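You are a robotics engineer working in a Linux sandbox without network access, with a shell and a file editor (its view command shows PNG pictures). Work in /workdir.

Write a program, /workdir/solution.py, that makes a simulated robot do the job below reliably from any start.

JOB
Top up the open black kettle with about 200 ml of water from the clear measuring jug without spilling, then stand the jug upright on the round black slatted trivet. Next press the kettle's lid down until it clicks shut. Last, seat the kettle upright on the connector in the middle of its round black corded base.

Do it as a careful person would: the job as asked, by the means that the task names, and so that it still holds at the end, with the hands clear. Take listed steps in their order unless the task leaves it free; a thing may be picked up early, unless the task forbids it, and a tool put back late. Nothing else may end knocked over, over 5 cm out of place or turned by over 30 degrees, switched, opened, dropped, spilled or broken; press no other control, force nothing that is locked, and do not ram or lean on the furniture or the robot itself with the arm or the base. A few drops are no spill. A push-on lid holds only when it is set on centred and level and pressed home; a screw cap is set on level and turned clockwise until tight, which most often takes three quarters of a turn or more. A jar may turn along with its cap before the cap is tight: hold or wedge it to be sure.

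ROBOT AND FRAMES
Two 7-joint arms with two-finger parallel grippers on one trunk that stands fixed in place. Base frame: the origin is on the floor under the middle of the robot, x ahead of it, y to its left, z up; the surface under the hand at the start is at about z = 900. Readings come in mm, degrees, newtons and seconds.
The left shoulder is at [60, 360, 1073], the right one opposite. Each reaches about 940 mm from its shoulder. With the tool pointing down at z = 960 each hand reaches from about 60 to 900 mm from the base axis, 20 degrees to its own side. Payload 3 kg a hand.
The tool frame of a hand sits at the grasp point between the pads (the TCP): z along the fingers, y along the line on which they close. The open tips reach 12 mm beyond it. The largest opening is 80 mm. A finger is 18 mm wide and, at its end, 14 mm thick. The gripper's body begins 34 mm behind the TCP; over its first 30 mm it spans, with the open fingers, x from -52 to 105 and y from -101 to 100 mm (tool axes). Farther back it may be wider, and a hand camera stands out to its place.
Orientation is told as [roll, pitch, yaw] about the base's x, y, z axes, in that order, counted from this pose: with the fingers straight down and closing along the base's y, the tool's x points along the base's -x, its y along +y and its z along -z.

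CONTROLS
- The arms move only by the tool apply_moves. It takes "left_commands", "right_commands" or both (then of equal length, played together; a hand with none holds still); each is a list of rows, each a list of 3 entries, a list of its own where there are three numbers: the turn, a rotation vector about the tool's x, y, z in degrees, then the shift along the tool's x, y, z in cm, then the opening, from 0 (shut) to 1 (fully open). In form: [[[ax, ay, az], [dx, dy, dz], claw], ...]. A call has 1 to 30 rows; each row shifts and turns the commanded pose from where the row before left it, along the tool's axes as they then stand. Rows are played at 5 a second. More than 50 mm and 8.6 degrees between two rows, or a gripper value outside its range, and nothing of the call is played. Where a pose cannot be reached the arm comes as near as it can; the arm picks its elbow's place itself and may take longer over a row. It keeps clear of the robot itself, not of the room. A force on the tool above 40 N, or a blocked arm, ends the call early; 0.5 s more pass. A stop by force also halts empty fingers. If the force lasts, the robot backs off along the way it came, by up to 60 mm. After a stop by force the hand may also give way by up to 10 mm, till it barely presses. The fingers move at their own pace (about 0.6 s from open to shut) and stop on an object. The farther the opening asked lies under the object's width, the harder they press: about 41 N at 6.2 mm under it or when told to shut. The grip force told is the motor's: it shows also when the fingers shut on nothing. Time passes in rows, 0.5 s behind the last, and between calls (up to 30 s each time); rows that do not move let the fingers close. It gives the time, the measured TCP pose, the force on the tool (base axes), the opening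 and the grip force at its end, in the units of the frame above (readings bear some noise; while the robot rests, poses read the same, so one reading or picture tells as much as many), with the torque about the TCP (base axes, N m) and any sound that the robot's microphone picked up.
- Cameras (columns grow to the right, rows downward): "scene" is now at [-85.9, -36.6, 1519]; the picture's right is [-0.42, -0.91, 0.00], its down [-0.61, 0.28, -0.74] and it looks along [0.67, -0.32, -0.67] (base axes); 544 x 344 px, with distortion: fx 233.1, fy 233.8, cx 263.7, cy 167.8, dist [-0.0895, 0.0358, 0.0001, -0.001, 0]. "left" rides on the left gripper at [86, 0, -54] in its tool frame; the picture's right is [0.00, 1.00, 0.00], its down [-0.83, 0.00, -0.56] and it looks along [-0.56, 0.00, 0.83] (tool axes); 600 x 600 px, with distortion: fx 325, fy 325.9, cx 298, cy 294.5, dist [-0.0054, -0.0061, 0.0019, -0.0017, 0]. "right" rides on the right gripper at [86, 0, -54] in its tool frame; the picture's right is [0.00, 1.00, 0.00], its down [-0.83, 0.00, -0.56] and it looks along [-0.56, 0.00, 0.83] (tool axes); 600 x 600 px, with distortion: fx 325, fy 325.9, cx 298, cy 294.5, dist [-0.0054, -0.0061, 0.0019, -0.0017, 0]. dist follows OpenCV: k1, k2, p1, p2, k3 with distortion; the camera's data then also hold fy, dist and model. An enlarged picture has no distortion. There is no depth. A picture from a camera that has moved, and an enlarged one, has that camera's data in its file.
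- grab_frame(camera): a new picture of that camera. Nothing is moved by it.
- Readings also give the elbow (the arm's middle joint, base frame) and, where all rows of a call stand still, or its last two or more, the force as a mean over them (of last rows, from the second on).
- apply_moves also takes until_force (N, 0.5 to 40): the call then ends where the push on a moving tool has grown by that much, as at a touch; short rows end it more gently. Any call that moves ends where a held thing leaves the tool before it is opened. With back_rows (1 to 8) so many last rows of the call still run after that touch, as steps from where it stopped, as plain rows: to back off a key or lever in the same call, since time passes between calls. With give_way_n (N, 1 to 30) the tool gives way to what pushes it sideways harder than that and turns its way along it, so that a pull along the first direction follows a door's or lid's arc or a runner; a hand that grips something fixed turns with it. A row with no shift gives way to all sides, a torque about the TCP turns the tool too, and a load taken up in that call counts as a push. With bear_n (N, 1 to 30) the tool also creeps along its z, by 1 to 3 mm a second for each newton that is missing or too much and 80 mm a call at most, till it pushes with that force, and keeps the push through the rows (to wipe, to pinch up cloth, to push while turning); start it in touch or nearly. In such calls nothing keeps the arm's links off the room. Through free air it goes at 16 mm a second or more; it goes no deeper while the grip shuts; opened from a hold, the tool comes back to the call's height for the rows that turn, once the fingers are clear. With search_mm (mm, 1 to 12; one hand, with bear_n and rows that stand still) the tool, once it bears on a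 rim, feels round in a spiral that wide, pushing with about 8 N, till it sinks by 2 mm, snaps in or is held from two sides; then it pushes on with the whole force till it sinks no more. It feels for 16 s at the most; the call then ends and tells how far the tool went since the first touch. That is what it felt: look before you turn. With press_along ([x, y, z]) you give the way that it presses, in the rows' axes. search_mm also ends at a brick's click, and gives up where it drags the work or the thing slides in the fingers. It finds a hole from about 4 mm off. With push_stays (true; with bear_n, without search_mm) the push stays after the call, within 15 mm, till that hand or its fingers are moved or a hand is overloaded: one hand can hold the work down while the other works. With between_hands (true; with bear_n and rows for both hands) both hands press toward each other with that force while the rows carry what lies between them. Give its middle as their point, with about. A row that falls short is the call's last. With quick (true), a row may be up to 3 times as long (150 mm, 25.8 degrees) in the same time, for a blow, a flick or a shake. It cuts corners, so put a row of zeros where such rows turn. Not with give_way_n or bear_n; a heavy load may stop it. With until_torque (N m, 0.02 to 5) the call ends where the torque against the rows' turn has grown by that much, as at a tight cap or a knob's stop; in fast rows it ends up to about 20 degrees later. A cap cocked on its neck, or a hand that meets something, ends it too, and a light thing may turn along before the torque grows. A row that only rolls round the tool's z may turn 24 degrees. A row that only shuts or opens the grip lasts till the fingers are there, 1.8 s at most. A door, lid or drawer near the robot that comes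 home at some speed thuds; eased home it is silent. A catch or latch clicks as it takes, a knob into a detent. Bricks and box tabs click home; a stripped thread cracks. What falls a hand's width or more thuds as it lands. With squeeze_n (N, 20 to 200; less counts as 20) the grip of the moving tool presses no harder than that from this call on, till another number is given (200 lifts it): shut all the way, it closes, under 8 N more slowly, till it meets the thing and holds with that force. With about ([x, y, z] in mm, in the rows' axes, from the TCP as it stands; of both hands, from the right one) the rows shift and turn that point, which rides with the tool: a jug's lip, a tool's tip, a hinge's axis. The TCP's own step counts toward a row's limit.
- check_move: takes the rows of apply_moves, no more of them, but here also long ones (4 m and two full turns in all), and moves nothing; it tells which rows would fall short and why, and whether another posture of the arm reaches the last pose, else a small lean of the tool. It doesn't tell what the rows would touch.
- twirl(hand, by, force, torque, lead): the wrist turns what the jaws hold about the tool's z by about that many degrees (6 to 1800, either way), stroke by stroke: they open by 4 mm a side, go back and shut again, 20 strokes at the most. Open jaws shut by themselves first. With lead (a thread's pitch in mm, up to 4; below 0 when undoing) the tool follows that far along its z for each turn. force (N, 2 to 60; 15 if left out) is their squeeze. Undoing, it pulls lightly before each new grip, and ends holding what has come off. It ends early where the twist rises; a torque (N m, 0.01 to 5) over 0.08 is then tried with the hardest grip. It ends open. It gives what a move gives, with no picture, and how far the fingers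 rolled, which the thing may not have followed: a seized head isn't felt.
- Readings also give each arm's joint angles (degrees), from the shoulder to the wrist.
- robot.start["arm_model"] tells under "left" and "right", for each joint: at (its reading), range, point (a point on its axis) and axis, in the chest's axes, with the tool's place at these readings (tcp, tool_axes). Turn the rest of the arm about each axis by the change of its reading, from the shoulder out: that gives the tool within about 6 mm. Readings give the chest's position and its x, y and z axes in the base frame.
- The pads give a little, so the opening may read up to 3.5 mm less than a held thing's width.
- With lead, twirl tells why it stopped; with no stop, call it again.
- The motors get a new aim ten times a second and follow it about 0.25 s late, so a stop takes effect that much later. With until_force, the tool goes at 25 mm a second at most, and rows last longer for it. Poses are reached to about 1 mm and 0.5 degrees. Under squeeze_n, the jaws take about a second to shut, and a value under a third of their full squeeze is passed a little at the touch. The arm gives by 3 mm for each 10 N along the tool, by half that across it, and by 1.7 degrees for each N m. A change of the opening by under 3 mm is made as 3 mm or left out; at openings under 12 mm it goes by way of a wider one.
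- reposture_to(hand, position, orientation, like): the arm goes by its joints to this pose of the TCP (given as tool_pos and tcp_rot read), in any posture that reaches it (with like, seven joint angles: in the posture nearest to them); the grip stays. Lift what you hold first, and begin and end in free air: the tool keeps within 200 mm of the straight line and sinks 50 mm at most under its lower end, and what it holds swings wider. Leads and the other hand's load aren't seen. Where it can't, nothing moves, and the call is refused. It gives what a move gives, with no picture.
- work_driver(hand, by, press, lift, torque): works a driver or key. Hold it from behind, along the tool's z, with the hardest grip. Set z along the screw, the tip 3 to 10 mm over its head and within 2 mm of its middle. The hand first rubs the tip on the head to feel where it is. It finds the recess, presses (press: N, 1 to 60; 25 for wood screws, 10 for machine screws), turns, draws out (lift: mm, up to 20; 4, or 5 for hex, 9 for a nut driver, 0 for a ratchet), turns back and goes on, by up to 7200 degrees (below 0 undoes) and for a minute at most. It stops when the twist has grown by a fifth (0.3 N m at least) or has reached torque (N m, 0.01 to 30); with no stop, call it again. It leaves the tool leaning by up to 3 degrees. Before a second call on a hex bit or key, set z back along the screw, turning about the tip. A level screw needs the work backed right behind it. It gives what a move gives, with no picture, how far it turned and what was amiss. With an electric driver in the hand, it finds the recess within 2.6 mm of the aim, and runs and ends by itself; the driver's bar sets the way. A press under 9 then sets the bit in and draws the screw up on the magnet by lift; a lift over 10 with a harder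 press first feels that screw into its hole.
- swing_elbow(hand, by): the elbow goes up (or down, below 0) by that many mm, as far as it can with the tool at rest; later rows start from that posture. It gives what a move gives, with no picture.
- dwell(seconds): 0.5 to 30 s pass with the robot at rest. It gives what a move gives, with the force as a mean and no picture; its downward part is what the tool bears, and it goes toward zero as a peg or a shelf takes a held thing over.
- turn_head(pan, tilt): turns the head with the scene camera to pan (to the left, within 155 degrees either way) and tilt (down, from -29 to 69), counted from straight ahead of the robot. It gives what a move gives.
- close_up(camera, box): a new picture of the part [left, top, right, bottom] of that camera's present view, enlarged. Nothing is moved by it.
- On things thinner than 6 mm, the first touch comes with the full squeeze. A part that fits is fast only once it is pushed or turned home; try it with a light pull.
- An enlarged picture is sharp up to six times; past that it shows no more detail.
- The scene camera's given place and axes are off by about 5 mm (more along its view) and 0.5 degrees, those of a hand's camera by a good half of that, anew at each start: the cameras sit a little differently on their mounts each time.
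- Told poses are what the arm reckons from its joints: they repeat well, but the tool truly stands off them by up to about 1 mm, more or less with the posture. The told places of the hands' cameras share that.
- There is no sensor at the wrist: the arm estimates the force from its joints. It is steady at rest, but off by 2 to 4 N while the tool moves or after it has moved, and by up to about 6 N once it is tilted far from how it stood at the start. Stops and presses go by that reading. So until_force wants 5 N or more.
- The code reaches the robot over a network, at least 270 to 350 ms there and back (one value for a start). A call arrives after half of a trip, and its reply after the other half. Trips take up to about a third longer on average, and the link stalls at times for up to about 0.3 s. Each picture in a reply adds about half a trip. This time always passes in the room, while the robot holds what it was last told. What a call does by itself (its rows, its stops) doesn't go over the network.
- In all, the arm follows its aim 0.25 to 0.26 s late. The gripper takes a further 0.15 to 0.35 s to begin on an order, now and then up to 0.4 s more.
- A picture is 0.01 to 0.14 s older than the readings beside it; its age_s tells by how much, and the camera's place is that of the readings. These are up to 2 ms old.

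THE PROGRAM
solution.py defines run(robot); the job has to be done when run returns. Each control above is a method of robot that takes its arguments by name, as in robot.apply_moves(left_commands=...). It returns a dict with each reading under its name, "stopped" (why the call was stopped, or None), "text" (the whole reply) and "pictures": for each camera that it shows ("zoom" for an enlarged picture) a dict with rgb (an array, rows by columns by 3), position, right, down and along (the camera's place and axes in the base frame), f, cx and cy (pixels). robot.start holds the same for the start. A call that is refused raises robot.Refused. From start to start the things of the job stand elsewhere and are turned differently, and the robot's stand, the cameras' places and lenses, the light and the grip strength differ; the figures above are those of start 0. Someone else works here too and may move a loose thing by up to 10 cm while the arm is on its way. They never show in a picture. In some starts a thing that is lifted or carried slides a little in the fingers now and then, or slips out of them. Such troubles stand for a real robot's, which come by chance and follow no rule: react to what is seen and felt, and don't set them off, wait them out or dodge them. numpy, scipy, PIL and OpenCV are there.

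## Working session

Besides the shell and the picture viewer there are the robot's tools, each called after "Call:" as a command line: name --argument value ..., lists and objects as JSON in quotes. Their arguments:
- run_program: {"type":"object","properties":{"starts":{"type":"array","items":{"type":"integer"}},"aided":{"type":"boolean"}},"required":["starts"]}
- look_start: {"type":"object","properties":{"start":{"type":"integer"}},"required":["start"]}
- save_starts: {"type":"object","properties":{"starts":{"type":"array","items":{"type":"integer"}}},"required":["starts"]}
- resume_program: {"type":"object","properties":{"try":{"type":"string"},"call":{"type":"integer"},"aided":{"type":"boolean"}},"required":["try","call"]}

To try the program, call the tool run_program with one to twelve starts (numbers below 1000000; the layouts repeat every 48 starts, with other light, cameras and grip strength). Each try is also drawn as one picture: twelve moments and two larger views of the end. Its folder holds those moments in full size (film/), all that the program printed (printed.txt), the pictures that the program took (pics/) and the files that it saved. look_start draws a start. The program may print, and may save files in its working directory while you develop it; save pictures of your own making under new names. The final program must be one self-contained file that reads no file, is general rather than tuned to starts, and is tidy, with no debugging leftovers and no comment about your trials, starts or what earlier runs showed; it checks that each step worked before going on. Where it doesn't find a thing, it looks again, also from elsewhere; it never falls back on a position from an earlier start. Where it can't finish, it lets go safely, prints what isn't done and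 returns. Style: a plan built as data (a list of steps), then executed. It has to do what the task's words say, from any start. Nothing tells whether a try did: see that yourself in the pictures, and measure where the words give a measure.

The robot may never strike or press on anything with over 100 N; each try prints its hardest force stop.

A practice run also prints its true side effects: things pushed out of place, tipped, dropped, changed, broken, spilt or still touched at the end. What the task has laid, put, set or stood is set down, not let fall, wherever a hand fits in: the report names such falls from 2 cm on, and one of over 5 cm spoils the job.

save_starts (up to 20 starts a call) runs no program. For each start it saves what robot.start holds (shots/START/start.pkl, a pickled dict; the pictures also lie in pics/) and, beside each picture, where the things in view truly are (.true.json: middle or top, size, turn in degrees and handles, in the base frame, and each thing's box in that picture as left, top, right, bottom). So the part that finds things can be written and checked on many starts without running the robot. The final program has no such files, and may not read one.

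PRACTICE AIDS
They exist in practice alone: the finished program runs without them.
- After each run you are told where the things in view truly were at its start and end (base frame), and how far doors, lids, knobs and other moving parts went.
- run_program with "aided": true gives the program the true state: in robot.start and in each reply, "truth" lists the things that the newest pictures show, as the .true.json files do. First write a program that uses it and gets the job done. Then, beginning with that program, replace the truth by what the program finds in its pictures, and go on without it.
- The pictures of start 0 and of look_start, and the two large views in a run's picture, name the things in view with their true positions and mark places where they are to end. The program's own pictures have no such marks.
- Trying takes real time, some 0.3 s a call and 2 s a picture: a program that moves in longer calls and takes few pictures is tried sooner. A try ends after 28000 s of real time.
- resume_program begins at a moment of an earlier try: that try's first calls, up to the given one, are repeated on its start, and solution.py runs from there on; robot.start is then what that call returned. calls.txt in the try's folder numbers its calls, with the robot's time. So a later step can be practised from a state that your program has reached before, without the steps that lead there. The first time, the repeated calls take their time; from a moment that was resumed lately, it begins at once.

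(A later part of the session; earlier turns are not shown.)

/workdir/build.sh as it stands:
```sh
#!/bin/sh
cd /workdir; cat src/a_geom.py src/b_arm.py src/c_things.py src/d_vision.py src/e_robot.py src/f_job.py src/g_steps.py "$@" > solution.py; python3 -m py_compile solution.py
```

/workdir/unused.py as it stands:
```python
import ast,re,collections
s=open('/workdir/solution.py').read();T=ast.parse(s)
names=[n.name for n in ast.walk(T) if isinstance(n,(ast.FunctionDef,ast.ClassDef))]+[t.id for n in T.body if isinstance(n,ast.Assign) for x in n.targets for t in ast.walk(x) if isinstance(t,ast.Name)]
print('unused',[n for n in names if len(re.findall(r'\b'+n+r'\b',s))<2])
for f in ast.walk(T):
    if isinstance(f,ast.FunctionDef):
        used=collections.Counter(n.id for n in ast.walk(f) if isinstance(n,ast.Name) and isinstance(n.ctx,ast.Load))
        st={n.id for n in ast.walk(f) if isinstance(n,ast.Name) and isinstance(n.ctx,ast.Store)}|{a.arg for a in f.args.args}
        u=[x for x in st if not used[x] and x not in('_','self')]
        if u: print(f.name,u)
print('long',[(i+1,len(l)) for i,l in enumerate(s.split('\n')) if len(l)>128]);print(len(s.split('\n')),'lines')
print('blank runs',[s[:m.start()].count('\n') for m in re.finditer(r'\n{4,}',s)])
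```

Call:
run_program --starts '[340,343]'

```text
start 340: the program ran to its end; ended at 338 s after 124 calls; force stops 0; side effects: none; picture: runs/051_start340/film.png
truly, at the start (base frame, mm): measuring jug middle [371.0, -346.0, 972.0], turned -176.0 degrees; kettle middle [460.0, 153.0, 998.0], turned 69.0 degrees; trivet top [611.0, -226.0, 918.0], turned 112.0 degrees; kettle lid middle [467.0, 174.0, 1156.0], turned to 81.8 degrees (shut 0.0, open 82.0); kettle base top [755.0, 236.0, 917.0], turned -106.0 degrees; tap spout middle [712.0, 590.0, 1172.0], turned to 0.0 degrees (shut 0.0, open 60.0)
truly, at the end (base frame, mm): measuring jug middle [603.0, -234.0, 990.0], turned -126.0 degrees; kettle middle [731.0, 226.0, 1014.0], turned -157.0 degrees; kettle lid middle [757.0, 237.0, 1115.0], turned to -0.0 degrees (shut 0.0, open 82.0); tap spout middle [712.0, 590.0, 1172.0], turned to 0.0 degrees (shut 0.0, open 60.0); slotted turner middle [433.0, -620.0, 916.0], turned 0.0 degrees; whisk middle [390.0, -700.0, 926.0], turned 0.0 degrees; left zone key middle [574.0, -590.0, 905.0], slid to -0.0 (shut 0.0, open 2.0)
truly, parts that move: kettle lid turns from 0 (shut) to 82 (open) degrees: 81.8 at the start, -0 to 81.8 on the way, -0 at the end; tap spout turns from 0 (shut) to 60 (open) degrees: 0 at the start, 0 to 0 on the way, 0 at the end; left zone key slides from 0 (shut) to 2 (open) mm: -0 at the start, -0 to -0 on the way, -0 at the end; hob power key slides from 0 (shut) to 2 (open) mm: -0 at the start, -0 to -0 on the way, -0 at the end; minus key slides from 0 (shut) to 2 (open) mm: -0 at the start, -0 to -0 on the way, -0 at the end; plus key slides from 0 (shut) to 2 (open) mm: -0 at the start, -0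 to -0 on the way, -0 at the end; top drawer unit drawer slides from 0 (shut) to 635 (open) mm: 0 at the start, 0 to 0 on the way, 0 at the end; right zone key slides from 0 (shut) to 2 (open) mm: -0 at the start, -0 to -0 on the way, -0 at the end
Poured about 201 ml.
Done.

start 343: the program ran to its end; ended at 336 s after 126 calls; force stops 0; side effects: none; picture: runs/051_start343/film.png
truly, at the start (base frame, mm): measuring jug middle [391.0, -209.0, 972.0], turned 122.0 degrees; kettle middle [450.0, 172.0, 998.0], turned 161.0 degrees; trivet top [673.0, -143.0, 918.0], turned 13.0 degrees; kettle lid middle [430.0, 179.0, 1156.0], turned to 81.8 degrees (shut 0.0, open 82.0); kettle base top [766.0, 294.0, 917.0], turned 18.0 degrees
truly, at the end (base frame, mm): measuring jug middle [661.0, -138.0, 990.0], turned 151.0 degrees; kettle middle [740.0, 279.0, 1014.0], turned -150.0 degrees; kettle lid middle [764.0, 293.0, 1115.0], turned to -0.0 degrees (shut 0.0, open 82.0); tap spout middle [712.0, 640.0, 1172.0], turned to 0.0 degrees (shut 0.0, open 60.0); whisk middle [390.0, -650.0, 926.0], turned 0.0 degrees; slotted turner middle [433.0, -570.0, 916.0], turned 0.0 degrees; right zone key middle [574.0, -650.0, 905.0], slid to -0.0 (shut 0.0, open 2.0)
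truly, parts that move: kettle lid turns from 0 (shut) to 82 (open) degrees: 81.8 at the start, -0 to 81.9 on the way, -0 at the end; kettle switch turns from 0 (shut) to 14 (open) degrees: 0 at the start, 0 to 0 on the way, 0 at the end; top drawer unit drawer slides from 0 (shut) to 635 (open) mm: 0 at the start, 0 to 0 on the way, 0 at the end; hob power key slides from 0 (shut) to 2 (open) mm: -0 at the start, -0 to -0 on the way, -0 at the end; minus key slides from 0 (shut) to 2 (open) mm: -0 at the start, -0 to -0 on the way, -0 at the end; plus key slides from 0 (shut) to 2 (open) mm: -0 at the start, -0 to -0 on the way, -0 at the end; left zone key slides from 0 (shut) to 2 (open) mm: -0 at the start, -0 to -0 on the way, -0 at the end; second drawer unit drawer slides from 0 (shut) to 635 (open) mm: 0 at the start, 0 to 0 on the way, 0 at the end
Poured about 200 ml.
Done.
```

```bash
cd /workdir; for s in 340 343; do echo == $s; sed -n '/== seat/,$p' runs/051_start$s/log.txt | grep -v '^     #' | cut -c1-200; done
```

```text
== 340
== seat the kettle on its base t 248.8 call 86
  watch left base [ 672.  297. 1152.] 5.3s
  search base [756.2 236.9 900.    0. ] 0.99 142 | [793.7 245.6 900.2   0.3] 0.22 135 err 
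  arranged ['kettle'] 0.7s ('kettle', 'left', [81.0, 0.0, 179.0], [-0.4, 0.9, 0.0], 'ease 13.9 cost 1.3', [714.0, 280.0, 916.0, 201.0, 0.0])
  watch right kettle [ 452.  -87. 1165.] 0.3s
  search shut kettle [449.1 134.   63.6] 0.58 332 | [449.3 155.  -80.2] 0.41 444 err 
  confirmed kettle [449.8 123.8 900.   69.6  -0. ] true None
  took kettle 26.4 20.6 F [4.9, -0.7, -16.7]
  in_hand kettle [465.4 173.9 965.   70.8  16.8] roll 1.3 0.87 moved [ 0.2 -0.7  0.   1.5 -2.6  0.9] true None
  watch right base [ 545. -208. 1136.] 13.4s
   still base 1.00 63 by 0.9
  stays base True [756.1 236.9   0. ] true None
  advanced [ 713.7  218.5  980.5 -156.9   15.4] [-11.  -2.  18. 124. 120.  44. -31.] w 27.0
   still base 1.00 45 by 0.7
  stays base True [756.1 236.9   0. ] true None
  in_hand kettle [ 714.6  220.6  979.5 -155.4   16. ] roll 0.4 0.78 moved [-3.3 -2.1 -0.   2.1 -3.2  2.4] true None
  in_hand kettle [ 729.8  220.3  931.8 -155.6   10.8] roll 1.0 0.77 moved [ -7.8  -1.3  -0.9   3.7 -14.4   2.1] true None
   ! apply_moves stopped in row 14 (left hand): the force on the tool changed by as much as was asked; the commanded pose now lies on the row's line, as far along as the tool got []
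  let go [ 757.4  237.9  916.6 -155.8   -0.5] F [0.2, -2.0, -6.2] call 111
  watch right kettle [ 654.   77. 1211.] 12.6s
  watch left kettle [ 572.  365. 1162.] 9.4s
  search shut kettle [ 761.8  238.7 -156.6] 0.82 456 | [763.5 239.4   3.6] 0.60 286 err 
  confirmed kettle [ 761.8  238.7  917.1 -156.6   -0. ] true None
  seated [6.4 2.2 0.6] lean 0.4 kettle [ 761.8  238.7  917.1 -156.6   -0. ] base [755.5 236.5 900. ] true None None
== take the hands clear t 320.4 call 119
end t 337.7
== 343
== seat the kettle on its base t 242.2 call 83
  watch left base [ 744.  350. 1164.] 7.5s
  search base [766.7 293.3 900.2   0.9] 0.98 142 | [760.2 280.2 900.    0. ] 0.29 144 err 
  arranged ['kettle'] 1.1s ('kettle', 'left', [81.0, 0.0, 179.0], [-0.4, 0.9, 0.0], 'ease 13.9 cost 0.9', [727.0, 338.0, 917.0, 198.0, 0.0])
  watch right kettle [ 424.  -60. 1255.] 11.3s
  search shut kettle [402.   51.  100.8] 0.66 343 | [ 401.9   51.2 -108.2] 0.38 444 err 
  confirmed kettle [402.   51.  900.  100.8   0. ] true None
  took kettle 24.8 25.7 F [-2.0, 5.0, -19.1]
  in_hand kettle [393.6  90.5 965.9 101.5  13.7] roll 0.2 0.85 moved [-0.5  0.8  0.   0.4  0.3  0.8] true None
  watch right base [ 715.    1. 1141.] 20.7s
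   still base 0.92 89 by 2.1
  stays base True [766.7 293.3   0. ] true None
  advanced [ 728.   271.1  981.3 -150.7   14.8] [-10.  -2.  14. 124. 122.  41. -29.] w 24.8
   still base 1.00 66 by 2.3
  stays base True [766.7 293.3   0. ] true None
  in_hand kettle [ 729.4  269.6  982.1 -151.    14.2] roll 0.7 0.87 moved [ 1.1  0.6 -0.   0.9  1.   0.4] true None
  in_hand kettle [ 764.7  294.1  942.4 -150.3    0.4] roll -0.3 0.81 moved [ 1.8  0.9 -0.   0.6  0.9  0.9] true None
  let go [ 768.1  294.3  916.7 -150.3   -0.6] F [5.0, 0.7, -7.6] call 114
  watch right kettle [ 694.  106. 1198.] 5.3s
  watch left kettle [ 551.  351. 1162.] 9.2s
  search shut kettle [ 767.8  294.6 -149.4] 0.87 533 | [764.2 293.4 165.1] 0.57 448 err 
  confirmed kettle [ 767.8  294.6  918.1 -149.4   -0.3] true None
  seated [2.2 0.4 1.4] lean 0.3 kettle [ 767.8  294.6  918.1 -149.4   -0.3] base [765.6 294.2 900.2] true None None
== take the hands clear t 319.3 call 121
end t 335.5
```

View /workdir/runs/051_start340/film.png

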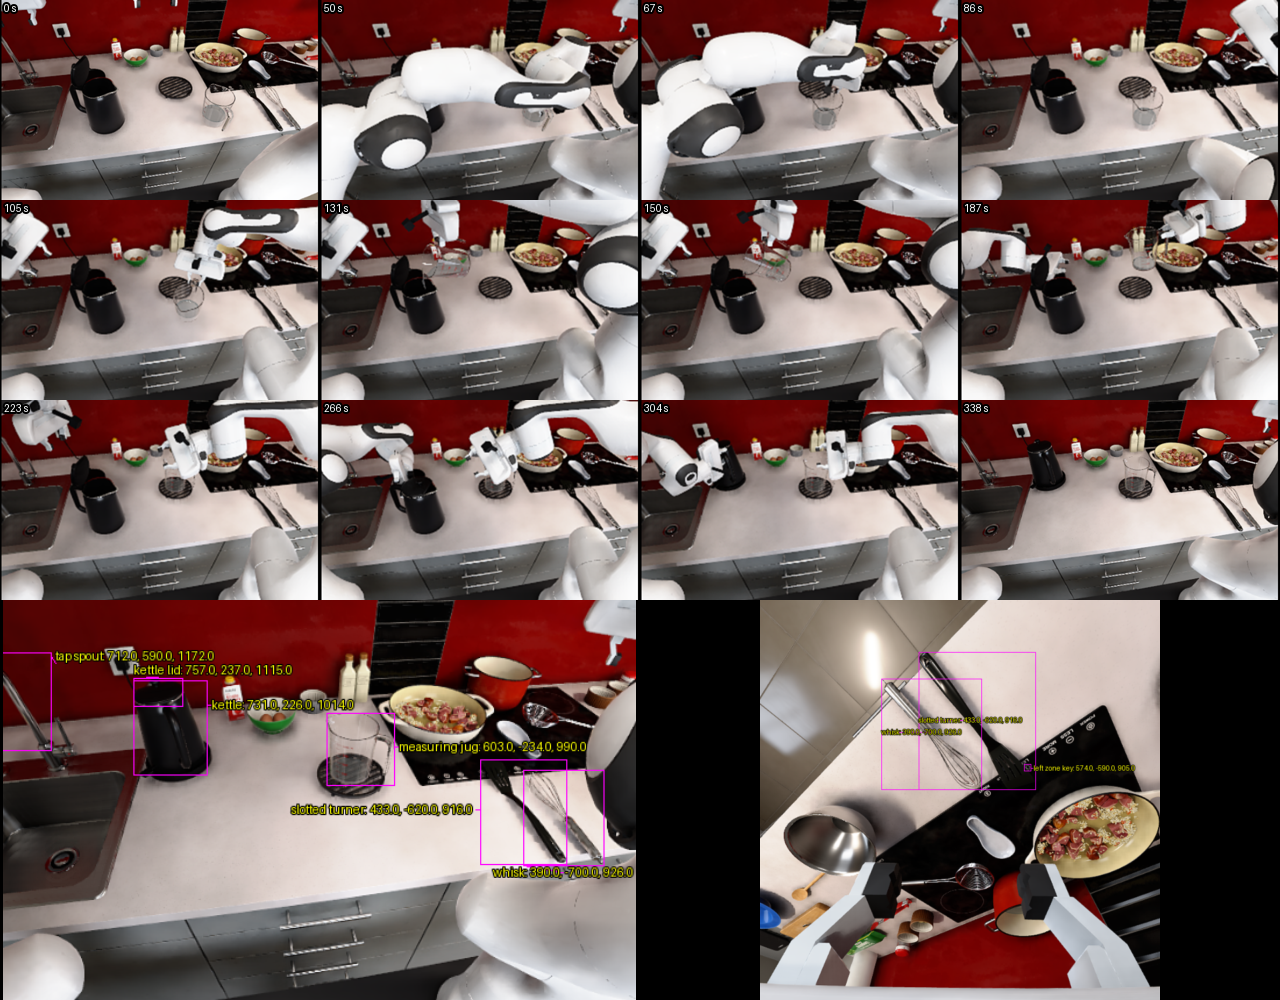

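```bash
cd /workdir; ./build.sh; python3 unused.py; cp solution.py old/final_b.py; cp -r src old/src10; grep -c "dev only" solution.py
```

```text
unused ['run']
long []
1582 lines
blank runs []
0
```

Call:
run_program --starts '[366,367,368,369,370,371,372,373,374,375,377,378]'

```text
start 366: the program ran to its end; ended at 363 s after 136 calls; force stops 0; side effects: none; picture: runs/052_start366/film.png
truly, at the start (base frame, mm): measuring jug middle [382.0, -248.0, 972.0], turned 14.0 degrees; kettle middle [417.0, 40.0, 998.0], turned -1.0 degrees; trivet top [638.0, -193.0, 918.0], turned 169.0 degrees; kettle lid middle [439.0, 40.0, 1156.0], turned to 81.8 degrees (shut 0.0, open 82.0); kettle base top [749.0, 286.0, 917.0], turned -127.0 degrees
truly, at the end (base frame, mm): measuring jug middle [623.0, -189.0, 990.0], turned 164.0 degrees; kettle middle [724.0, 272.0, 1014.0], turned -152.0 degrees; kettle lid middle [749.0, 285.0, 1115.0], turned to -0.0 degrees (shut 0.0, open 82.0); tap spout middle [662.0, 640.0, 1172.0], turned to 0.0 degrees (shut 0.0, open 60.0); whisk middle [340.0, -650.0, 926.0], turned 0.0 degrees; slotted turner middle [383.0, -570.0, 916.0], turned 0.0 degrees; right zone key middle [524.0, -650.0, 905.0], slid to -0.0 (shut 0.0, open 2.0); left zone key middle [524.0, -540.0, 905.0], slid to -0.0 (shut 0.0, open 2.0)
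truly, parts that move: kettle lid turns from 0 (shut) to 82 (open) degrees: 81.8 at the start, -0 to 81.8 on the way, -0 at the end; kettle switch turns from 0 (shut) to 14 (open) degrees: 0 at the start, 0 to 0 on the way, 0 at the end; hob power key slides from 0 (shut) to 2 (open) mm: -0 at the start, -0 to -0 on the way, -0 at the end; minus key slides from 0 (shut) to 2 (open) mm: -0 at the start, -0 to -0 on the way, -0 at the end; plus key slides from 0 (shut) to 2 (open) mm: -0 at the start, -0 to -0 on the way, -0 at the end; top drawer unit drawer slides from 0 (shut) to 635 (open) mm: 0 at the start, 0 to 0 on the way, 0 at the end; left zone key slides from 0 (shut) to 2 (open) mm: -0 at the start, -0 to -0 on the way, -0 at the end; middle zone key slides from 0 (shut) to 2 (open) mm: -0 at the start, -0 to -0 on the way, -0 at the end
Poured about 199 ml.
Done.

start 367: the program ran to its end; ended at 284 s after 108 calls; force stops 0; side effects: none; picture: runs/052_start367/film.png
truly, at the start (base frame, mm): measuring jug middle [312.0, -449.0, 972.0], turned -10.0 degrees; kettle middle [307.0, 58.0, 998.0], turned 99.0 degrees; trivet top [559.0, -261.0, 918.0], turned -124.0 degrees; kettle lid middle [303.0, 79.0, 1156.0], turned to 81.8 degrees (shut 0.0, open 82.0); kettle base top [909.0, 242.0, 917.0], turned 41.0 degrees; tap spout middle [662.0, 540.0, 1172.0], turned to 0.0 degrees (shut 0.0, open 60.0); kettle switch middle [399.0, 97.0, 922.0], turned to 0.0 degrees (shut 0.0, open 14.0)
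truly, at the end (base frame, mm): measuring jug middle [552.0, -248.0, 990.0], turned 114.0 degrees; kettle middle [882.0, 228.0, 1014.0], turned -152.0 degrees; kettle lid middle [907.0, 240.0, 1115.0], turned to -0.0 degrees (shut 0.0, open 82.0); tap spout middle [662.0, 540.0, 1172.0], turned to 0.0 degrees (shut 0.0, open 60.0); slotted turner middle [383.0, -670.0, 916.0], turned 0.0 degrees; whisk middle [340.0, -750.0, 926.0], turned 0.0 degrees; left zone key middle [524.0, -640.0, 905.0], slid to -0.0 (shut 0.0, open 2.0); plus key middle [524.0, -575.0, 905.0], slid to -0.0 (shut 0.0, open 2.0); minus key middle [524.0, -535.0, 905.0], slid to -0.0 (shut 0.0, open 2.0); hob power key middle [524.0, -490.0, 905.0], slid to -0.0 (shut 0.0, open 2.0); right zone key middle [524.0, -750.0, 905.0], slid to -0.0 (shut 0.0, open 2.0)
truly, parts that move: kettle lid turns from 0 (shut) to 82 (open) degrees: 81.8 at the start, -0 to 81.8 on the way, -0 at the end; tap spout turns from 0 (shut) to 60 (open) degrees: 0 at the start, 0 to 0 on the way, 0 at the end; kettle switch turns from 0 (shut) to 14 (open) degrees: 0 at the start, 0 to 0 on the way, -0 at the end; hob power key slides from 0 (shut) to 2 (open) mm: -0 at the start, -0 to -0 on the way, -0 at the end; minus key slides from 0 (shut) to 2 (open) mm: -0 at the start, -0 to -0 on the way, -0 at the end; plus key slides from 0 (shut) to 2 (open) mm: -0 at the start, -0 to -0 on the way, -0 at the end; left zone key slides from 0 (shut) to 2 (open) mm: -0 at the start, -0 to -0 on the way, -0 at the end; right zone key slides from 0 (shut) to 2 (open) mm: -0 at the start, -0 to -0 on the way, -0 at the end
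Poured about 197 ml.
Done.

start 368: the program ran to its end; ended at 357 s after 135 calls; force stops 0; side effects: none; picture: runs/052_start368/film.png
truly, at the start (base frame, mm): measuring jug middle [332.0, -204.0, 972.0], turned -11.0 degrees; kettle middle [291.0, 92.0, 998.0], turned 16.0 degrees; trivet top [585.0, -183.0, 918.0], turned 11.0 degrees; kettle lid middle [312.0, 98.0, 1156.0], turned to 81.8 degrees (shut 0.0, open 82.0); kettle base top [657.0, 235.0, 917.0], turned -2.0 degrees
truly, at the end (base frame, mm): measuring jug middle [572.0, -196.0, 990.0], turned -142.0 degrees; kettle middle [629.0, 230.0, 1014.0], turned -168.0 degrees; kettle lid middle [656.0, 235.0, 1115.0], turned to -0.0 degrees (shut 0.0, open 82.0); tap spout middle [612.0, 640.0, 1172.0], turned to 0.0 degrees (shut 0.0, open 60.0); slotted turner middle [333.0, -570.0, 916.0], turned 0.0 degrees; whisk middle [290.0, -650.0, 926.0], turned 0.0 degrees; right zone key middle [474.0, -650.0, 905.0], slid to -0.0 (shut 0.0, open 2.0); left zone key middle [474.0, -540.0, 905.0], slid to -0.0 (shut 0.0, open 2.0); plus key middle [474.0, -475.0, 905.0], slid to -0.0 (shut 0.0, open 2.0)
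truly, parts that move: kettle lid turns from 0 (shut) to 82 (open) degrees: 81.8 at the start, -0 to 81.9 on the way, -0 at the end; kettle switch turns from 0 (shut) to 14 (open) degrees: 0 at the start, 0 to 0 on the way, 0 at the end; top drawer unit drawer slides from 0 (shut) to 635 (open) mm: 0 at the start, 0 to 0 on the way, 0 at the end; hob power key slides from 0 (shut) to 2 (open) mm: -0 at the start, -0 to -0 on the way, -0 at the end; minus key slides from 0 (shut) to 2 (open) mm: -0 at the start, -0 to -0 on the way, -0 at the end; plus key slides from 0 (shut) to 2 (open) mm: -0 at the start, -0 to -0 on the way, -0 at the end; left zone key slides from 0 (shut) to 2 (open) mm: -0 at the start, -0 to -0 on the way, -0 at the end; tap lever turns from 0 (shut) to 40 (open) degrees: 0 at the start, 0 to 0 on the way, 0 at the end
Poured about 197 ml.
Done.

start 369: the program ran to its end; ended at 515 s after 184 calls; force stops 0; side effects: none; picture: runs/052_start369/film.png
truly, at the start (base frame, mm): measuring jug middle [247.0, -100.0, 972.0], turned 61.0 degrees; kettle middle [267.0, 204.0, 998.0], turned -60.0 degrees; trivet top [494.0, -131.0, 918.0], turned -91.0 degrees; kettle lid middle [253.0, 229.0, 1099.0], turned to -0.0 degrees (shut 0.0, open 82.0); kettle base top [846.0, 293.0, 917.0], turned 46.0 degrees; tap spout middle [612.0, 640.0, 1172.0], turned to 0.0 degrees (shut 0.0, open 60.0)
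truly, at the end (base frame, mm): measuring jug middle [504.0, -144.0, 990.0], turned -53.0 degrees; kettle middle [824.0, 278.0, 1014.0], turned -150.0 degrees; kettle lid middle [848.0, 291.0, 1115.0], turned to -0.0 degrees (shut 0.0, open 82.0); tap spout middle [612.0, 640.0, 1172.0], turned to 0.0 degrees (shut 0.0, open 60.0); slotted turner middle [333.0, -570.0, 916.0], turned 0.0 degrees; whisk middle [290.0, -650.0, 926.0], turned 0.0 degrees; right zone key middle [474.0, -650.0, 905.0], slid to -0.0 (shut 0.0, open 2.0); left zone key middle [474.0, -540.0, 905.0], slid to -0.0 (shut 0.0, open 2.0); plus key middle [474.0, -475.0, 905.0], slid to -0.0 (shut 0.0, open 2.0)
truly, parts that move: kettle lid turns from 0 (shut) to 82 (open) degrees: -0 at the start, -0 to 82 on the way, -0 at the end; tap spout turns from 0 (shut) to 60 (open) degrees: 0 at the start, 0 to 0 on the way, 0 at the end; kettle switch turns from 0 (shut) to 14 (open) degrees: 0 at the start, 0 to 0 on the way, -0 at the end; top drawer unit drawer slides from 0 (shut) to 635 (open) mm: 0 at the start, 0 to 0 on the way, 0 at the end; tap lever turns from 0 (shut) to 40 (open) degrees: 0 at the start, 0 to 0 on the way, 0 at the end; hob power key slides from 0 (shut) to 2 (open) mm: -0 at the start, -0 to -0 on the way, -0 at the end; minus key slides from 0 (shut) to 2 (open) mm: -0 at the start, -0 to -0 on the way, -0 at the end; plus key slides from 0 (shut) to 2 (open) mm: -0 at the start, -0 to -0 on the way, -0 at the end
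Poured about 201 ml.
Done.

start 370: the program ran to its end; ended at 408 s after 151 calls; force stops 0; side effects: none; picture: runs/052_start370/film.png
truly, at the start (base frame, mm): measuring jug middle [323.0, -388.0, 972.0], turned 136.0 degrees; kettle middle [303.0, -79.0, 998.0], turned -120.0 degrees; trivet top [656.0, -262.0, 918.0], turned 0.0 degrees; kettle lid middle [293.0, -98.0, 1156.0], turned to 81.8 degrees (shut 0.0, open 82.0); kettle base top [719.0, 286.0, 920.0], turned -124.0 degrees
truly, at the end (base frame, mm): measuring jug middle [652.0, -249.0, 990.0], turned 105.0 degrees; kettle middle [696.0, 262.0, 1016.0], turned -140.0 degrees; kettle lid middle [715.0, 277.0, 1118.0], turned to -0.0 degrees (shut 0.0, open 82.0); tap spout middle [612.0, 590.0, 1172.0], turned to 0.0 degrees (shut 0.0, open 60.0); slotted turner middle [333.0, -620.0, 916.0], turned 0.0 degrees; whisk middle [290.0, -700.0, 926.0], turned 0.0 degrees; left zone key middle [474.0, -590.0, 905.0], slid to -0.0 (shut 0.0, open 2.0); right zone key middle [474.0, -700.0, 905.0], slid to -0.0 (shut 0.0, open 2.0); plus key middle [474.0, -525.0, 905.0], slid to -0.0 (shut 0.0, open 2.0); minus key middle [474.0, -485.0, 905.0], slid to -0.0 (shut 0.0, open 2.0); hob power key middle [474.0, -440.0, 905.0], slid to -0.0 (shut 0.0, open 2.0)
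truly, parts that move: kettle lid turns from 0 (shut) to 82 (open) degrees: 81.8 at the start, -0 to 81.8 on the way, -0 at the end; hob power key slides from 0 (shut) to 2 (open) mm: -0 at the start, -0 to -0 on the way, -0 at the end; minus key slides from 0 (shut) to 2 (open) mm: -0 at the start, -0 to -0 on the way, -0 at the end; plus key slides from 0 (shut) to 2 (open) mm: -0 at the start, -0 to -0 on the way, -0 at the end; kettle switch turns from 0 (shut) to 14 (open) degrees: 0 at the start, 0 to 0 on the way, 0 at the end; top drawer unit drawer slides from 0 (shut) to 635 (open) mm: 0 at the start, 0 to 0 on the way, 0 at the end; left zone key slides from 0 (shut) to 2 (open) mm: -0 at the start, -0 to -0 on the way, -0 at the end; second drawer unit drawer slides from 0 (shut) to 635 (open) mm: 0 at the start, 0 to 0 on the way, 0 at the end
Poured about 198 ml.
Done.

start 371: the program ran to its end; ended at 327 s after 125 calls; force stops 0; side effects: none; picture: runs/052_start371/film.png
truly, at the start (base frame, mm): measuring jug middle [378.0, -185.0, 972.0], turned -6.0 degrees; kettle middle [488.0, 42.0, 998.0], turned 119.0 degrees; trivet top [600.0, -240.0, 918.0], turned -90.0 degrees; kettle lid middle [477.0, 61.0, 1156.0], turned to 81.8 degrees (shut 0.0, open 82.0); kettle base top [880.0, 265.0, 917.0], turned -166.0 degrees; kettle switch middle [560.0, 111.0, 922.0], turned to 0.0 degrees (shut 0.0, open 14.0)
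truly, at the end (base frame, mm): measuring jug middle [590.0, -254.0, 990.0], turned -126.0 degrees; kettle middle [852.0, 253.0, 1014.0], turned -156.0 degrees; kettle lid middle [878.0, 264.0, 1115.0], turned to -0.0 degrees (shut 0.0, open 82.0); tap spout middle [662.0, 590.0, 1172.0], turned to 0.0 degrees (shut 0.0, open 60.0); slotted turner middle [383.0, -620.0, 916.0], turned 0.0 degrees; whisk middle [340.0, -700.0, 926.0], turned 0.0 degrees; left zone key middle [524.0, -590.0, 905.0], slid to -0.0 (shut 0.0, open 2.0); right zone key middle [524.0, -700.0, 905.0], slid to -0.0 (shut 0.0, open 2.0); plus key middle [524.0, -525.0, 905.0], slid to -0.0 (shut 0.0, open 2.0); minus key middle [524.0, -485.0, 905.0], slid to -0.0 (shut 0.0, open 2.0)
truly, parts that move: kettle lid turns from 0 (shut) to 82 (open) degrees: 81.8 at the start, -0 to 81.8 on the way, -0 at the end; kettle switch turns from 0 (shut) to 14 (open) degrees: 0 at the start, 0 to 0 on the way, 0 at the end; left zone key slides from 0 (shut) to 2 (open) mm: -0 at the start, -0 to -0 on the way, -0 at the end; right zone key slides from 0 (shut) to 2 (open) mm: -0 at the start, -0 to -0 on the way, -0 at the end; plus key slides from 0 (shut) to 2 (open) mm: -0 at the start, -0 to -0 on the way, -0 at the end; minus key slides from 0 (shut) to 2 (open) mm: -0 at the start, -0 to -0 on the way, -0 at the end; top drawer unit drawer slides from 0 (shut) to 635 (open) mm: 0 at the start, 0 to 0 on the way, 0 at the end; hob power key slides from 0 (shut) to 2 (open) mm: -0 at the start, -0 to -0 on the way, -0 at the end
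Poured about 206 ml.
Done.

start 372: the program ran to its end; ended at 334 s after 122 calls; force stops 0; side effects: none; picture: runs/052_start372/film.png
truly, at the start (base frame, mm): measuring jug middle [300.0, -98.0, 972.0], turned 37.0 degrees; kettle middle [372.0, 130.0, 998.0], turned 170.0 degrees; trivet top [560.0, -154.0, 918.0], turned -124.0 degrees; kettle lid middle [351.0, 133.0, 1156.0], turned to 81.8 degrees (shut 0.0, open 82.0); kettle base top [848.0, 358.0, 917.0], turned 40.0 degrees; duck piece middle [664.0, -405.0, 924.0], turned -90.0 degrees; duck piece middle [634.0, -443.0, 924.0], turned -90.0 degrees; duck piece middle [695.0, -395.0, 925.0], turned -90.0 degrees; duck piece middle [656.0, -441.0, 920.0], turned -90.0 degrees; duck piece middle [671.0, -432.0, 920.0], turned -90.0 degrees; hob power key middle [474.0, -390.0, 905.0], slid to -0.0 (shut 0.0, open 2.0); duck piece middle [651.0, -504.0, 919.0], turned -90.0 degrees; minus key middle [474.0, -435.0, 905.0], slid to -0.0 (shut 0.0, open 2.0); duck piece middle [689.0, -475.0, 919.0], turned -90.0 degrees; duck piece middle [630.0, -533.0, 921.0], turned -90.0 degrees; plus key middle [474.0, -475.0, 905.0], slid to -0.0 (shut 0.0, open 2.0)
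truly, at the end (base frame, mm): measuring jug middle [571.0, -163.0, 990.0], turned -39.0 degrees; kettle middle [818.0, 365.0, 1014.0], turned 176.0 degrees; kettle lid middle [846.0, 362.0, 1115.0], turned to -0.0 degrees (shut 0.0, open 82.0); tap spout middle [612.0, 640.0, 1172.0], turned to 0.0 degrees (shut 0.0, open 60.0); slotted turner middle [333.0, -570.0, 916.0], turned 0.0 degrees; whisk middle [290.0, -650.0, 926.0], turned 0.0 degrees; right zone key middle [474.0, -650.0, 905.0], slid to -0.0 (shut 0.0, open 2.0); left zone key middle [474.0, -540.0, 905.0], slid to -0.0 (shut 0.0, open 2.0); plus key middle [474.0, -475.0, 905.0], slid to -0.0 (shut 0.0, open 2.0)
truly, parts that move: kettle lid turns from 0 (shut) to 82 (open) degrees: 81.8 at the start, -0 to 81.8 on the way, -0 at the end; hob power key slides from 0 (shut) to 2 (open) mm: -0 at the start, -0 to -0 on the way, -0 at the end; minus key slides from 0 (shut) to 2 (open) mm: -0 at the start, -0 to -0 on the way, -0 at the end; plus key slides from 0 (shut) to 2 (open) mm: -0 at the start, -0 to -0 on the way, -0 at the end; kettle switch turns from 0 (shut) to 14 (open) degrees: 0 at the start, 0 to 0 on the way, -0 at the end; top drawer unit drawer slides from 0 (shut) to 635 (open) mm: 0 at the start, 0 to 0 on the way, 0 at the end; second drawer unit drawer slides from 0 (shut) to 635 (open) mm: 0 at the start, 0 to 0 on the way, 0 at the end; left zone key slides from 0 (shut) to 2 (open) mm: -0 at the start, -0 to -0 on the way, -0 at the end
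Poured about 201 ml.
Done.

start 373: the program ran to its end; ended at 414 s after 156 calls; force stops 0; side effects: none; picture: runs/052_start373/film.png
truly, at the start (base frame, mm): measuring jug middle [516.0, -327.0, 972.0], turned -88.0 degrees; kettle middle [571.0, 211.0, 998.0], turned 171.0 degrees; trivet top [723.0, -70.0, 918.0], turned -2.0 degrees; kettle lid middle [550.0, 214.0, 1156.0], turned to 81.8 degrees (shut 0.0, open 82.0); kettle base top [1056.0, 441.0, 917.0], turned -111.0 degrees
truly, at the end (base frame, mm): measuring jug middle [716.0, -82.0, 990.0], turned -123.0 degrees; kettle middle [1024.0, 428.0, 1014.0], turned -150.0 degrees; kettle lid middle [1049.0, 442.0, 1115.0], turned to -0.0 degrees (shut 0.0, open 82.0); whisk middle [490.0, -550.0, 926.0], turned 0.0 degrees; slotted turner middle [533.0, -470.0, 916.0], turned 0.0 degrees
truly, parts that move: kettle lid turns from 0 (shut) to 82 (open) degrees: 81.8 at the start, -0 to 81.9 on the way, -0 at the end; kettle switch turns from 0 (shut) to 14 (open) degrees: 0 at the start, 0 to 0 on the way, 0 at the end; top drawer unit drawer slides from 0 (shut) to 635 (open) mm: 0 at the start, 0 to 0 on the way, 0 at the end; right zone key slides from 0 (shut) to 2 (open) mm: -0 at the start, -0 to -0 on the way, -0 at the end; left zone key slides from 0 (shut) to 2 (open) mm: -0 at the start, -0 to -0 on the way, -0 at the end; plus key slides from 0 (shut) to 2 (open) mm: -0 at the start, -0 to -0 on the way, -0 at the end; minus key slides from 0 (shut) to 2 (open) mm: -0 at the start, -0 to -0 on the way, -0 at the end; hob power key slides from 0 (shut) to 2 (open) mm: -0 at the start, -0 to -0 on the way, -0 at the end
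Poured about 199 ml.
Done.

start 374: the program ran to its end; ended at 277 s after 104 calls; force stops 0; side effects: none; picture: runs/052_start374/film.png
truly, at the start (base frame, mm): measuring jug middle [381.0, -437.0, 972.0], turned -90.0 degrees; kettle middle [421.0, 112.0, 998.0], turned -177.0 degrees; trivet top [514.0, -210.0, 918.0], turned -65.0 degrees; kettle lid middle [399.0, 110.0, 1156.0], turned to 81.8 degrees (shut 0.0, open 82.0); kettle base top [701.0, 241.0, 917.0], turned -96.0 degrees
truly, at the end (base frame, mm): measuring jug middle [519.0, -224.0, 990.0], turned -71.0 degrees; kettle middle [671.0, 240.0, 1014.0], turned -176.0 degrees; kettle lid middle [699.0, 241.0, 1115.0], turned to -0.0 degrees (shut 0.0, open 82.0); tap spout middle [612.0, 590.0, 1172.0], turned to 0.0 degrees (shut 0.0, open 60.0); slotted turner middle [333.0, -620.0, 916.0], turned 0.0 degrees; whisk middle [290.0, -700.0, 926.0], turned 0.0 degrees; left zone key middle [474.0, -590.0, 905.0], slid to -0.0 (shut 0.0, open 2.0); right zone key middle [474.0, -700.0, 905.0], slid to -0.0 (shut 0.0, open 2.0); plus key middle [474.0, -525.0, 905.0], slid to -0.0 (shut 0.0, open 2.0); minus key middle [474.0, -485.0, 905.0], slid to -0.0 (shut 0.0, open 2.0); hob power key middle [474.0, -440.0, 905.0], slid to -0.0 (shut 0.0, open 2.0)
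truly, parts that move: kettle lid turns from 0 (shut) to 82 (open) degrees: 81.8 at the start, -0 to 81.8 on the way, -0 at the end; hob power key slides from 0 (shut) to 2 (open) mm: -0 at the start, -0 to -0 on the way, -0 at the end; plus key slides from 0 (shut) to 2 (open) mm: -0 at the start, -0 to -0 on the way, -0 at the end; left zone key slides from 0 (shut) to 2 (open) mm: -0 at the start, -0 to -0 on the way, -0 at the end; right zone key slides from 0 (shut) to 2 (open) mm: -0 at the start, -0 to -0 on the way, -0 at the end; minus key slides from 0 (shut) to 2 (open) mm: -0 at the start, -0 to -0 on the way, -0 at the end; middle zone key slides from 0 (shut) to 2 (open) mm: -0 at the start, -0 to -0 on the way, -0 at the end; tap spout turns from 0 (shut) to 60 (open) degrees: 0 at the start, 0 to 0 on the way, 0 at the end
Poured about 200 ml.
Done.

start 375: the program ran to its end; ended at 320 s after 122 calls; force stops 0; side effects: none; picture: runs/052_start375/film.png
truly, at the start (base frame, mm): measuring jug middle [401.0, -277.0, 972.0], turned -53.0 degrees; kettle middle [510.0, 114.0, 998.0], turned -114.0 degrees; trivet top [650.0, -190.0, 918.0], turned -90.0 degrees; kettle lid middle [502.0, 94.0, 1156.0], turned to 81.8 degrees (shut 0.0, open 82.0); kettle base top [911.0, 341.0, 917.0], turned -38.0 degrees
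truly, at the end (base frame, mm): measuring jug middle [636.0, -199.0, 990.0], turned -142.0 degrees; kettle middle [890.0, 327.0, 1014.0], turned -143.0 degrees; kettle lid middle [913.0, 343.0, 1115.0], turned to -0.0 degrees (shut 0.0, open 82.0); tap spout middle [712.0, 640.0, 1172.0], turned to 0.0 degrees (shut 0.0, open 60.0); whisk middle [390.0, -650.0, 926.0], turned 0.0 degrees; slotted turner middle [433.0, -570.0, 916.0], turned 0.0 degrees; right zone key middle [574.0, -650.0, 905.0], slid to -0.0 (shut 0.0, open 2.0)
truly, parts that move: kettle lid turns from 0 (shut) to 82 (open) degrees: 81.8 at the start, -0 to 82 on the way, -0 at the end; kettle switch turns from 0 (shut) to 14 (open) degrees: 0 at the start, 0 to 0 on the way, 0 at the end; top drawer unit drawer slides from 0 (shut) to 635 (open) mm: 0 at the start, 0 to 0 on the way, 0 at the end; hob power key slides from 0 (shut) to 2 (open) mm: -0 at the start, -0 to -0 on the way, -0 at the end; minus key slides from 0 (shut) to 2 (open) mm: -0 at the start, -0 to -0 on the way, -0 at the end; plus key slides from 0 (shut) to 2 (open) mm: -0 at the start, -0 to -0 on the way, -0 at the end; left zone key slides from 0 (shut) to 2 (open) mm: -0 at the start, -0 to -0 on the way, -0 at the end; right zone key slides from 0 (shut) to 2 (open) mm: -0 at the start, -0 to -0 on the way, -0 at the end
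Poured about 194 ml.
Done.

start 377: the program ran to its end; ended at 308 s after 116 calls; force stops 0; side effects: none; picture: runs/052_start377/film.png
truly, at the start (base frame, mm): measuring jug middle [396.0, -127.0, 972.0], turned 68.0 degrees; kettle middle [408.0, 104.0, 998.0], turned 166.0 degrees; trivet top [600.0, -190.0, 918.0], turned -90.0 degrees; kettle lid middle [387.0, 108.0, 1156.0], turned to 81.8 degrees (shut 0.0, open 82.0); kettle base top [906.0, 343.0, 917.0], turned -146.0 degrees; kettle switch middle [409.0, 203.0, 922.0], turned to 0.0 degrees (shut 0.0, open 14.0)
truly, at the end (base frame, mm): measuring jug middle [599.0, -175.0, 990.0], turned 96.0 degrees; kettle middle [878.0, 347.0, 1014.0], turned 170.0 degrees; kettle lid middle [905.0, 342.0, 1115.0], turned to -0.0 degrees (shut 0.0, open 82.0); tap spout middle [662.0, 640.0, 1172.0], turned to 0.0 degrees (shut 0.0, open 60.0); whisk middle [340.0, -650.0, 926.0], turned 0.0 degrees; slotted turner middle [383.0, -570.0, 916.0], turned 0.0 degrees; right zone key middle [524.0, -650.0, 905.0], slid to -0.0 (shut 0.0, open 2.0); left zone key middle [524.0, -540.0, 905.0], slid to -0.0 (shut 0.0, open 2.0)
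truly, parts that move: kettle lid turns from 0 (shut) to 82 (open) degrees: 81.8 at the start, -0 to 81.8 on the way, -0 at the end; kettle switch turns from 0 (shut) to 14 (open) degrees: 0 at the start, 0 to 0 on the way, 0 at the end; hob power key slides from 0 (shut) to 2 (open) mm: -0 at the start, -0 to -0 on the way, -0 at the end; top drawer unit drawer slides from 0 (shut) to 635 (open) mm: 0 at the start, 0 to 0 on the way, 0 at the end; minus key slides from 0 (shut) to 2 (open) mm: -0 at the start, -0 to -0 on the way, -0 at the end; second drawer unit drawer slides from 0 (shut) to 635 (open) mm: 0 at the start, 0 to 0 on the way, 0 at the end; plus key slides from 0 (shut) to 2 (open) mm: -0 at the start, -0 to -0 on the way, -0 at the end; left zone key slides from 0 (shut) to 2 (open) mm: -0 at the start, -0 to -0 on the way, -0 at the end
Poured about 201 ml.
Done.

start 378: the program ran to its end; ended at 268 s after 103 calls; force stops 0; side effects: none; picture: runs/052_start378/film.png
truly, at the start (base frame, mm): measuring jug middle [329.0, -475.0, 972.0], turned 71.0 degrees; kettle middle [412.0, 25.0, 998.0], turned 112.0 degrees; trivet top [599.0, -247.0, 918.0], turned -146.0 degrees; kettle lid middle [404.0, 45.0, 1156.0], turned to 81.8 degrees (shut 0.0, open 82.0); kettle base top [813.0, 274.0, 921.0], turned -152.0 degrees
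truly, at the end (base frame, mm): measuring jug middle [590.0, -263.0, 990.0], turned -119.0 degrees; kettle middle [792.0, 253.0, 1018.0], turned -137.0 degrees; kettle lid middle [811.0, 272.0, 1119.0], turned to -0.0 degrees (shut 0.0, open 82.0); tap spout middle [662.0, 540.0, 1172.0], turned to 0.0 degrees (shut 0.0, open 60.0); slotted turner middle [383.0, -670.0, 916.0], turned 0.0 degrees; whisk middle [340.0, -750.0, 926.0], turned 0.0 degrees; left zone key middle [524.0, -640.0, 905.0], slid to -0.0 (shut 0.0, open 2.0); plus key middle [524.0, -575.0, 905.0], slid to -0.0 (shut 0.0, open 2.0); minus key middle [524.0, -535.0, 905.0], slid to -0.0 (shut 0.0, open 2.0); hob power key middle [524.0, -490.0, 905.0], slid to -0.0 (shut 0.0, open 2.0); right zone key middle [524.0, -750.0, 905.0], slid to -0.0 (shut 0.0, open 2.0)
truly, parts that move: kettle lid turns from 0 (shut) to 82 (open) degrees: 81.8 at the start, -0 to 81.8 on the way, -0 at the end; hob power key slides from 0 (shut) to 2 (open) mm: -0 at the start, -0 to -0 on the way, -0 at the end; minus key slides from 0 (shut) to 2 (open) mm: -0 at the start, -0 to -0 on the way, -0 at the end; plus key slides from 0 (shut) to 2 (open) mm: -0 at the start, -0 to -0 on the way, -0 at the end; left zone key slides from 0 (shut) to 2 (open) mm: -0 at the start, -0 to -0 on the way, -0 at the end; top drawer unit drawer slides from 0 (shut) to 635 (open) mm: 0 at the start, 0 to 0 on the way, 0 at the end; middle zone key slides from 0 (shut) to 2 (open) mm: -0 at the start, -0 to -0 on the way, -0 at the end; kettle switch turns from 0 (shut) to 14 (open) degrees: 0 at the start, 0 to 0 on the way, 0 at the end
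Poured about 197 ml.
Done.
```

```bash
cd /workdir; python3 - <<'E'
import cv2,numpy as np,math
S=[366,367,368,369,370,371,372,373,374,375,377,378]
ims=[]
for s in S:
    im=cv2.imread(f'runs/052_start{s}/film.png')[600:,:636]
    import glob
    f=sorted(glob.glob(f'runs/052_start{s}/film/*.png'))[-1];im=cv2.imread(f);im=cv2.resize(im,(620,392));cv2.putText(im,str(s),(5,380),0,1,(0,255,255),2);ims.append(im)
cv2.imwrite('v/ends.png',np.vstack([np.hstack(ims[i:i+3]) for i in range(0,12,3)]))
D={366:((623,-189,164),(638,-193),(724,272,-152,1014),(749,286,917)),367:((552,-248,114),(559,-261),(882,228,-152,1014),(909,242,917)),368:((572,-196,-142),(585,-183),(629,230,-168,1014),(657,235,917)),369:((504,-144,-53),(494,-131),(824,278,-150,1014),(846,293,917)),370:((652,-249,105),(656,-262),(696,262,-140,1016),(719,286,920)),371:((590,-254,-126),(600,-240),(852,253,-156,1014),(880,265,917)),372:((571,-163,-39),(560,-154),(818,365,176,1014),(848,358,917)),373:((716,-82,-123),(723,-70),(1024,428,-150,1014),(1056,441,917)),374:((519,-224,-71),(514,-210),(671,240,-176,1014),(701,241,917)),375:((636,-199,-142),(650,-190),(890,327,-143,1014),(911,341,917)),377:((599,-175,96),(600,-190),(878,347,170,1014),(906,343,917)),378:((590,-263,-119),(599,-247),(792,253,-137,1018),(813,274,921))}
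h=lambda a:np.array([math.cos(math.radians(a)),math.sin(math.radians(a))])
for s,(j,t,k,b) in D.items(): print(s,'jug off trivet %.1f'%np.linalg.norm(np.array(j[:2])-15.5*h(j[2])-t),'kettle off base %.1f'%np.linalg.norm(np.array(k[:2])-31.5*h(k[2])-b[:2]),'height over base',k[3]-b[2])
E
cmp solution.py runs/052_start378/solution.py && echo same
```

```text
366 jug off trivet 0.3 kettle off base 2.9 height over base 97
367 jug off trivet 1.4 kettle off base 1.1 height over base 97
368 jug off trivet 3.5 kettle off base 3.2 height over base 97
369 jug off trivet 0.9 kettle off base 5.3 height over base 97
370 jug off trivet 2.0 kettle off base 3.9 height over base 96
371 jug off trivet 1.7 kettle off base 1.1 height over base 97
372 jug off trivet 1.3 kettle off base 5.0 height over base 97
373 jug off trivet 1.8 kettle off base 5.5 height over base 97
374 jug off trivet 0.7 kettle off base 1.9 height over base 97
375 jug off trivet 1.9 kettle off base 6.5 height over base 97
377 jug off trivet 0.7 kettle off base 3.4 height over base 97
378 jug off trivet 2.9 kettle off base 2.1 height over base 97
same
```

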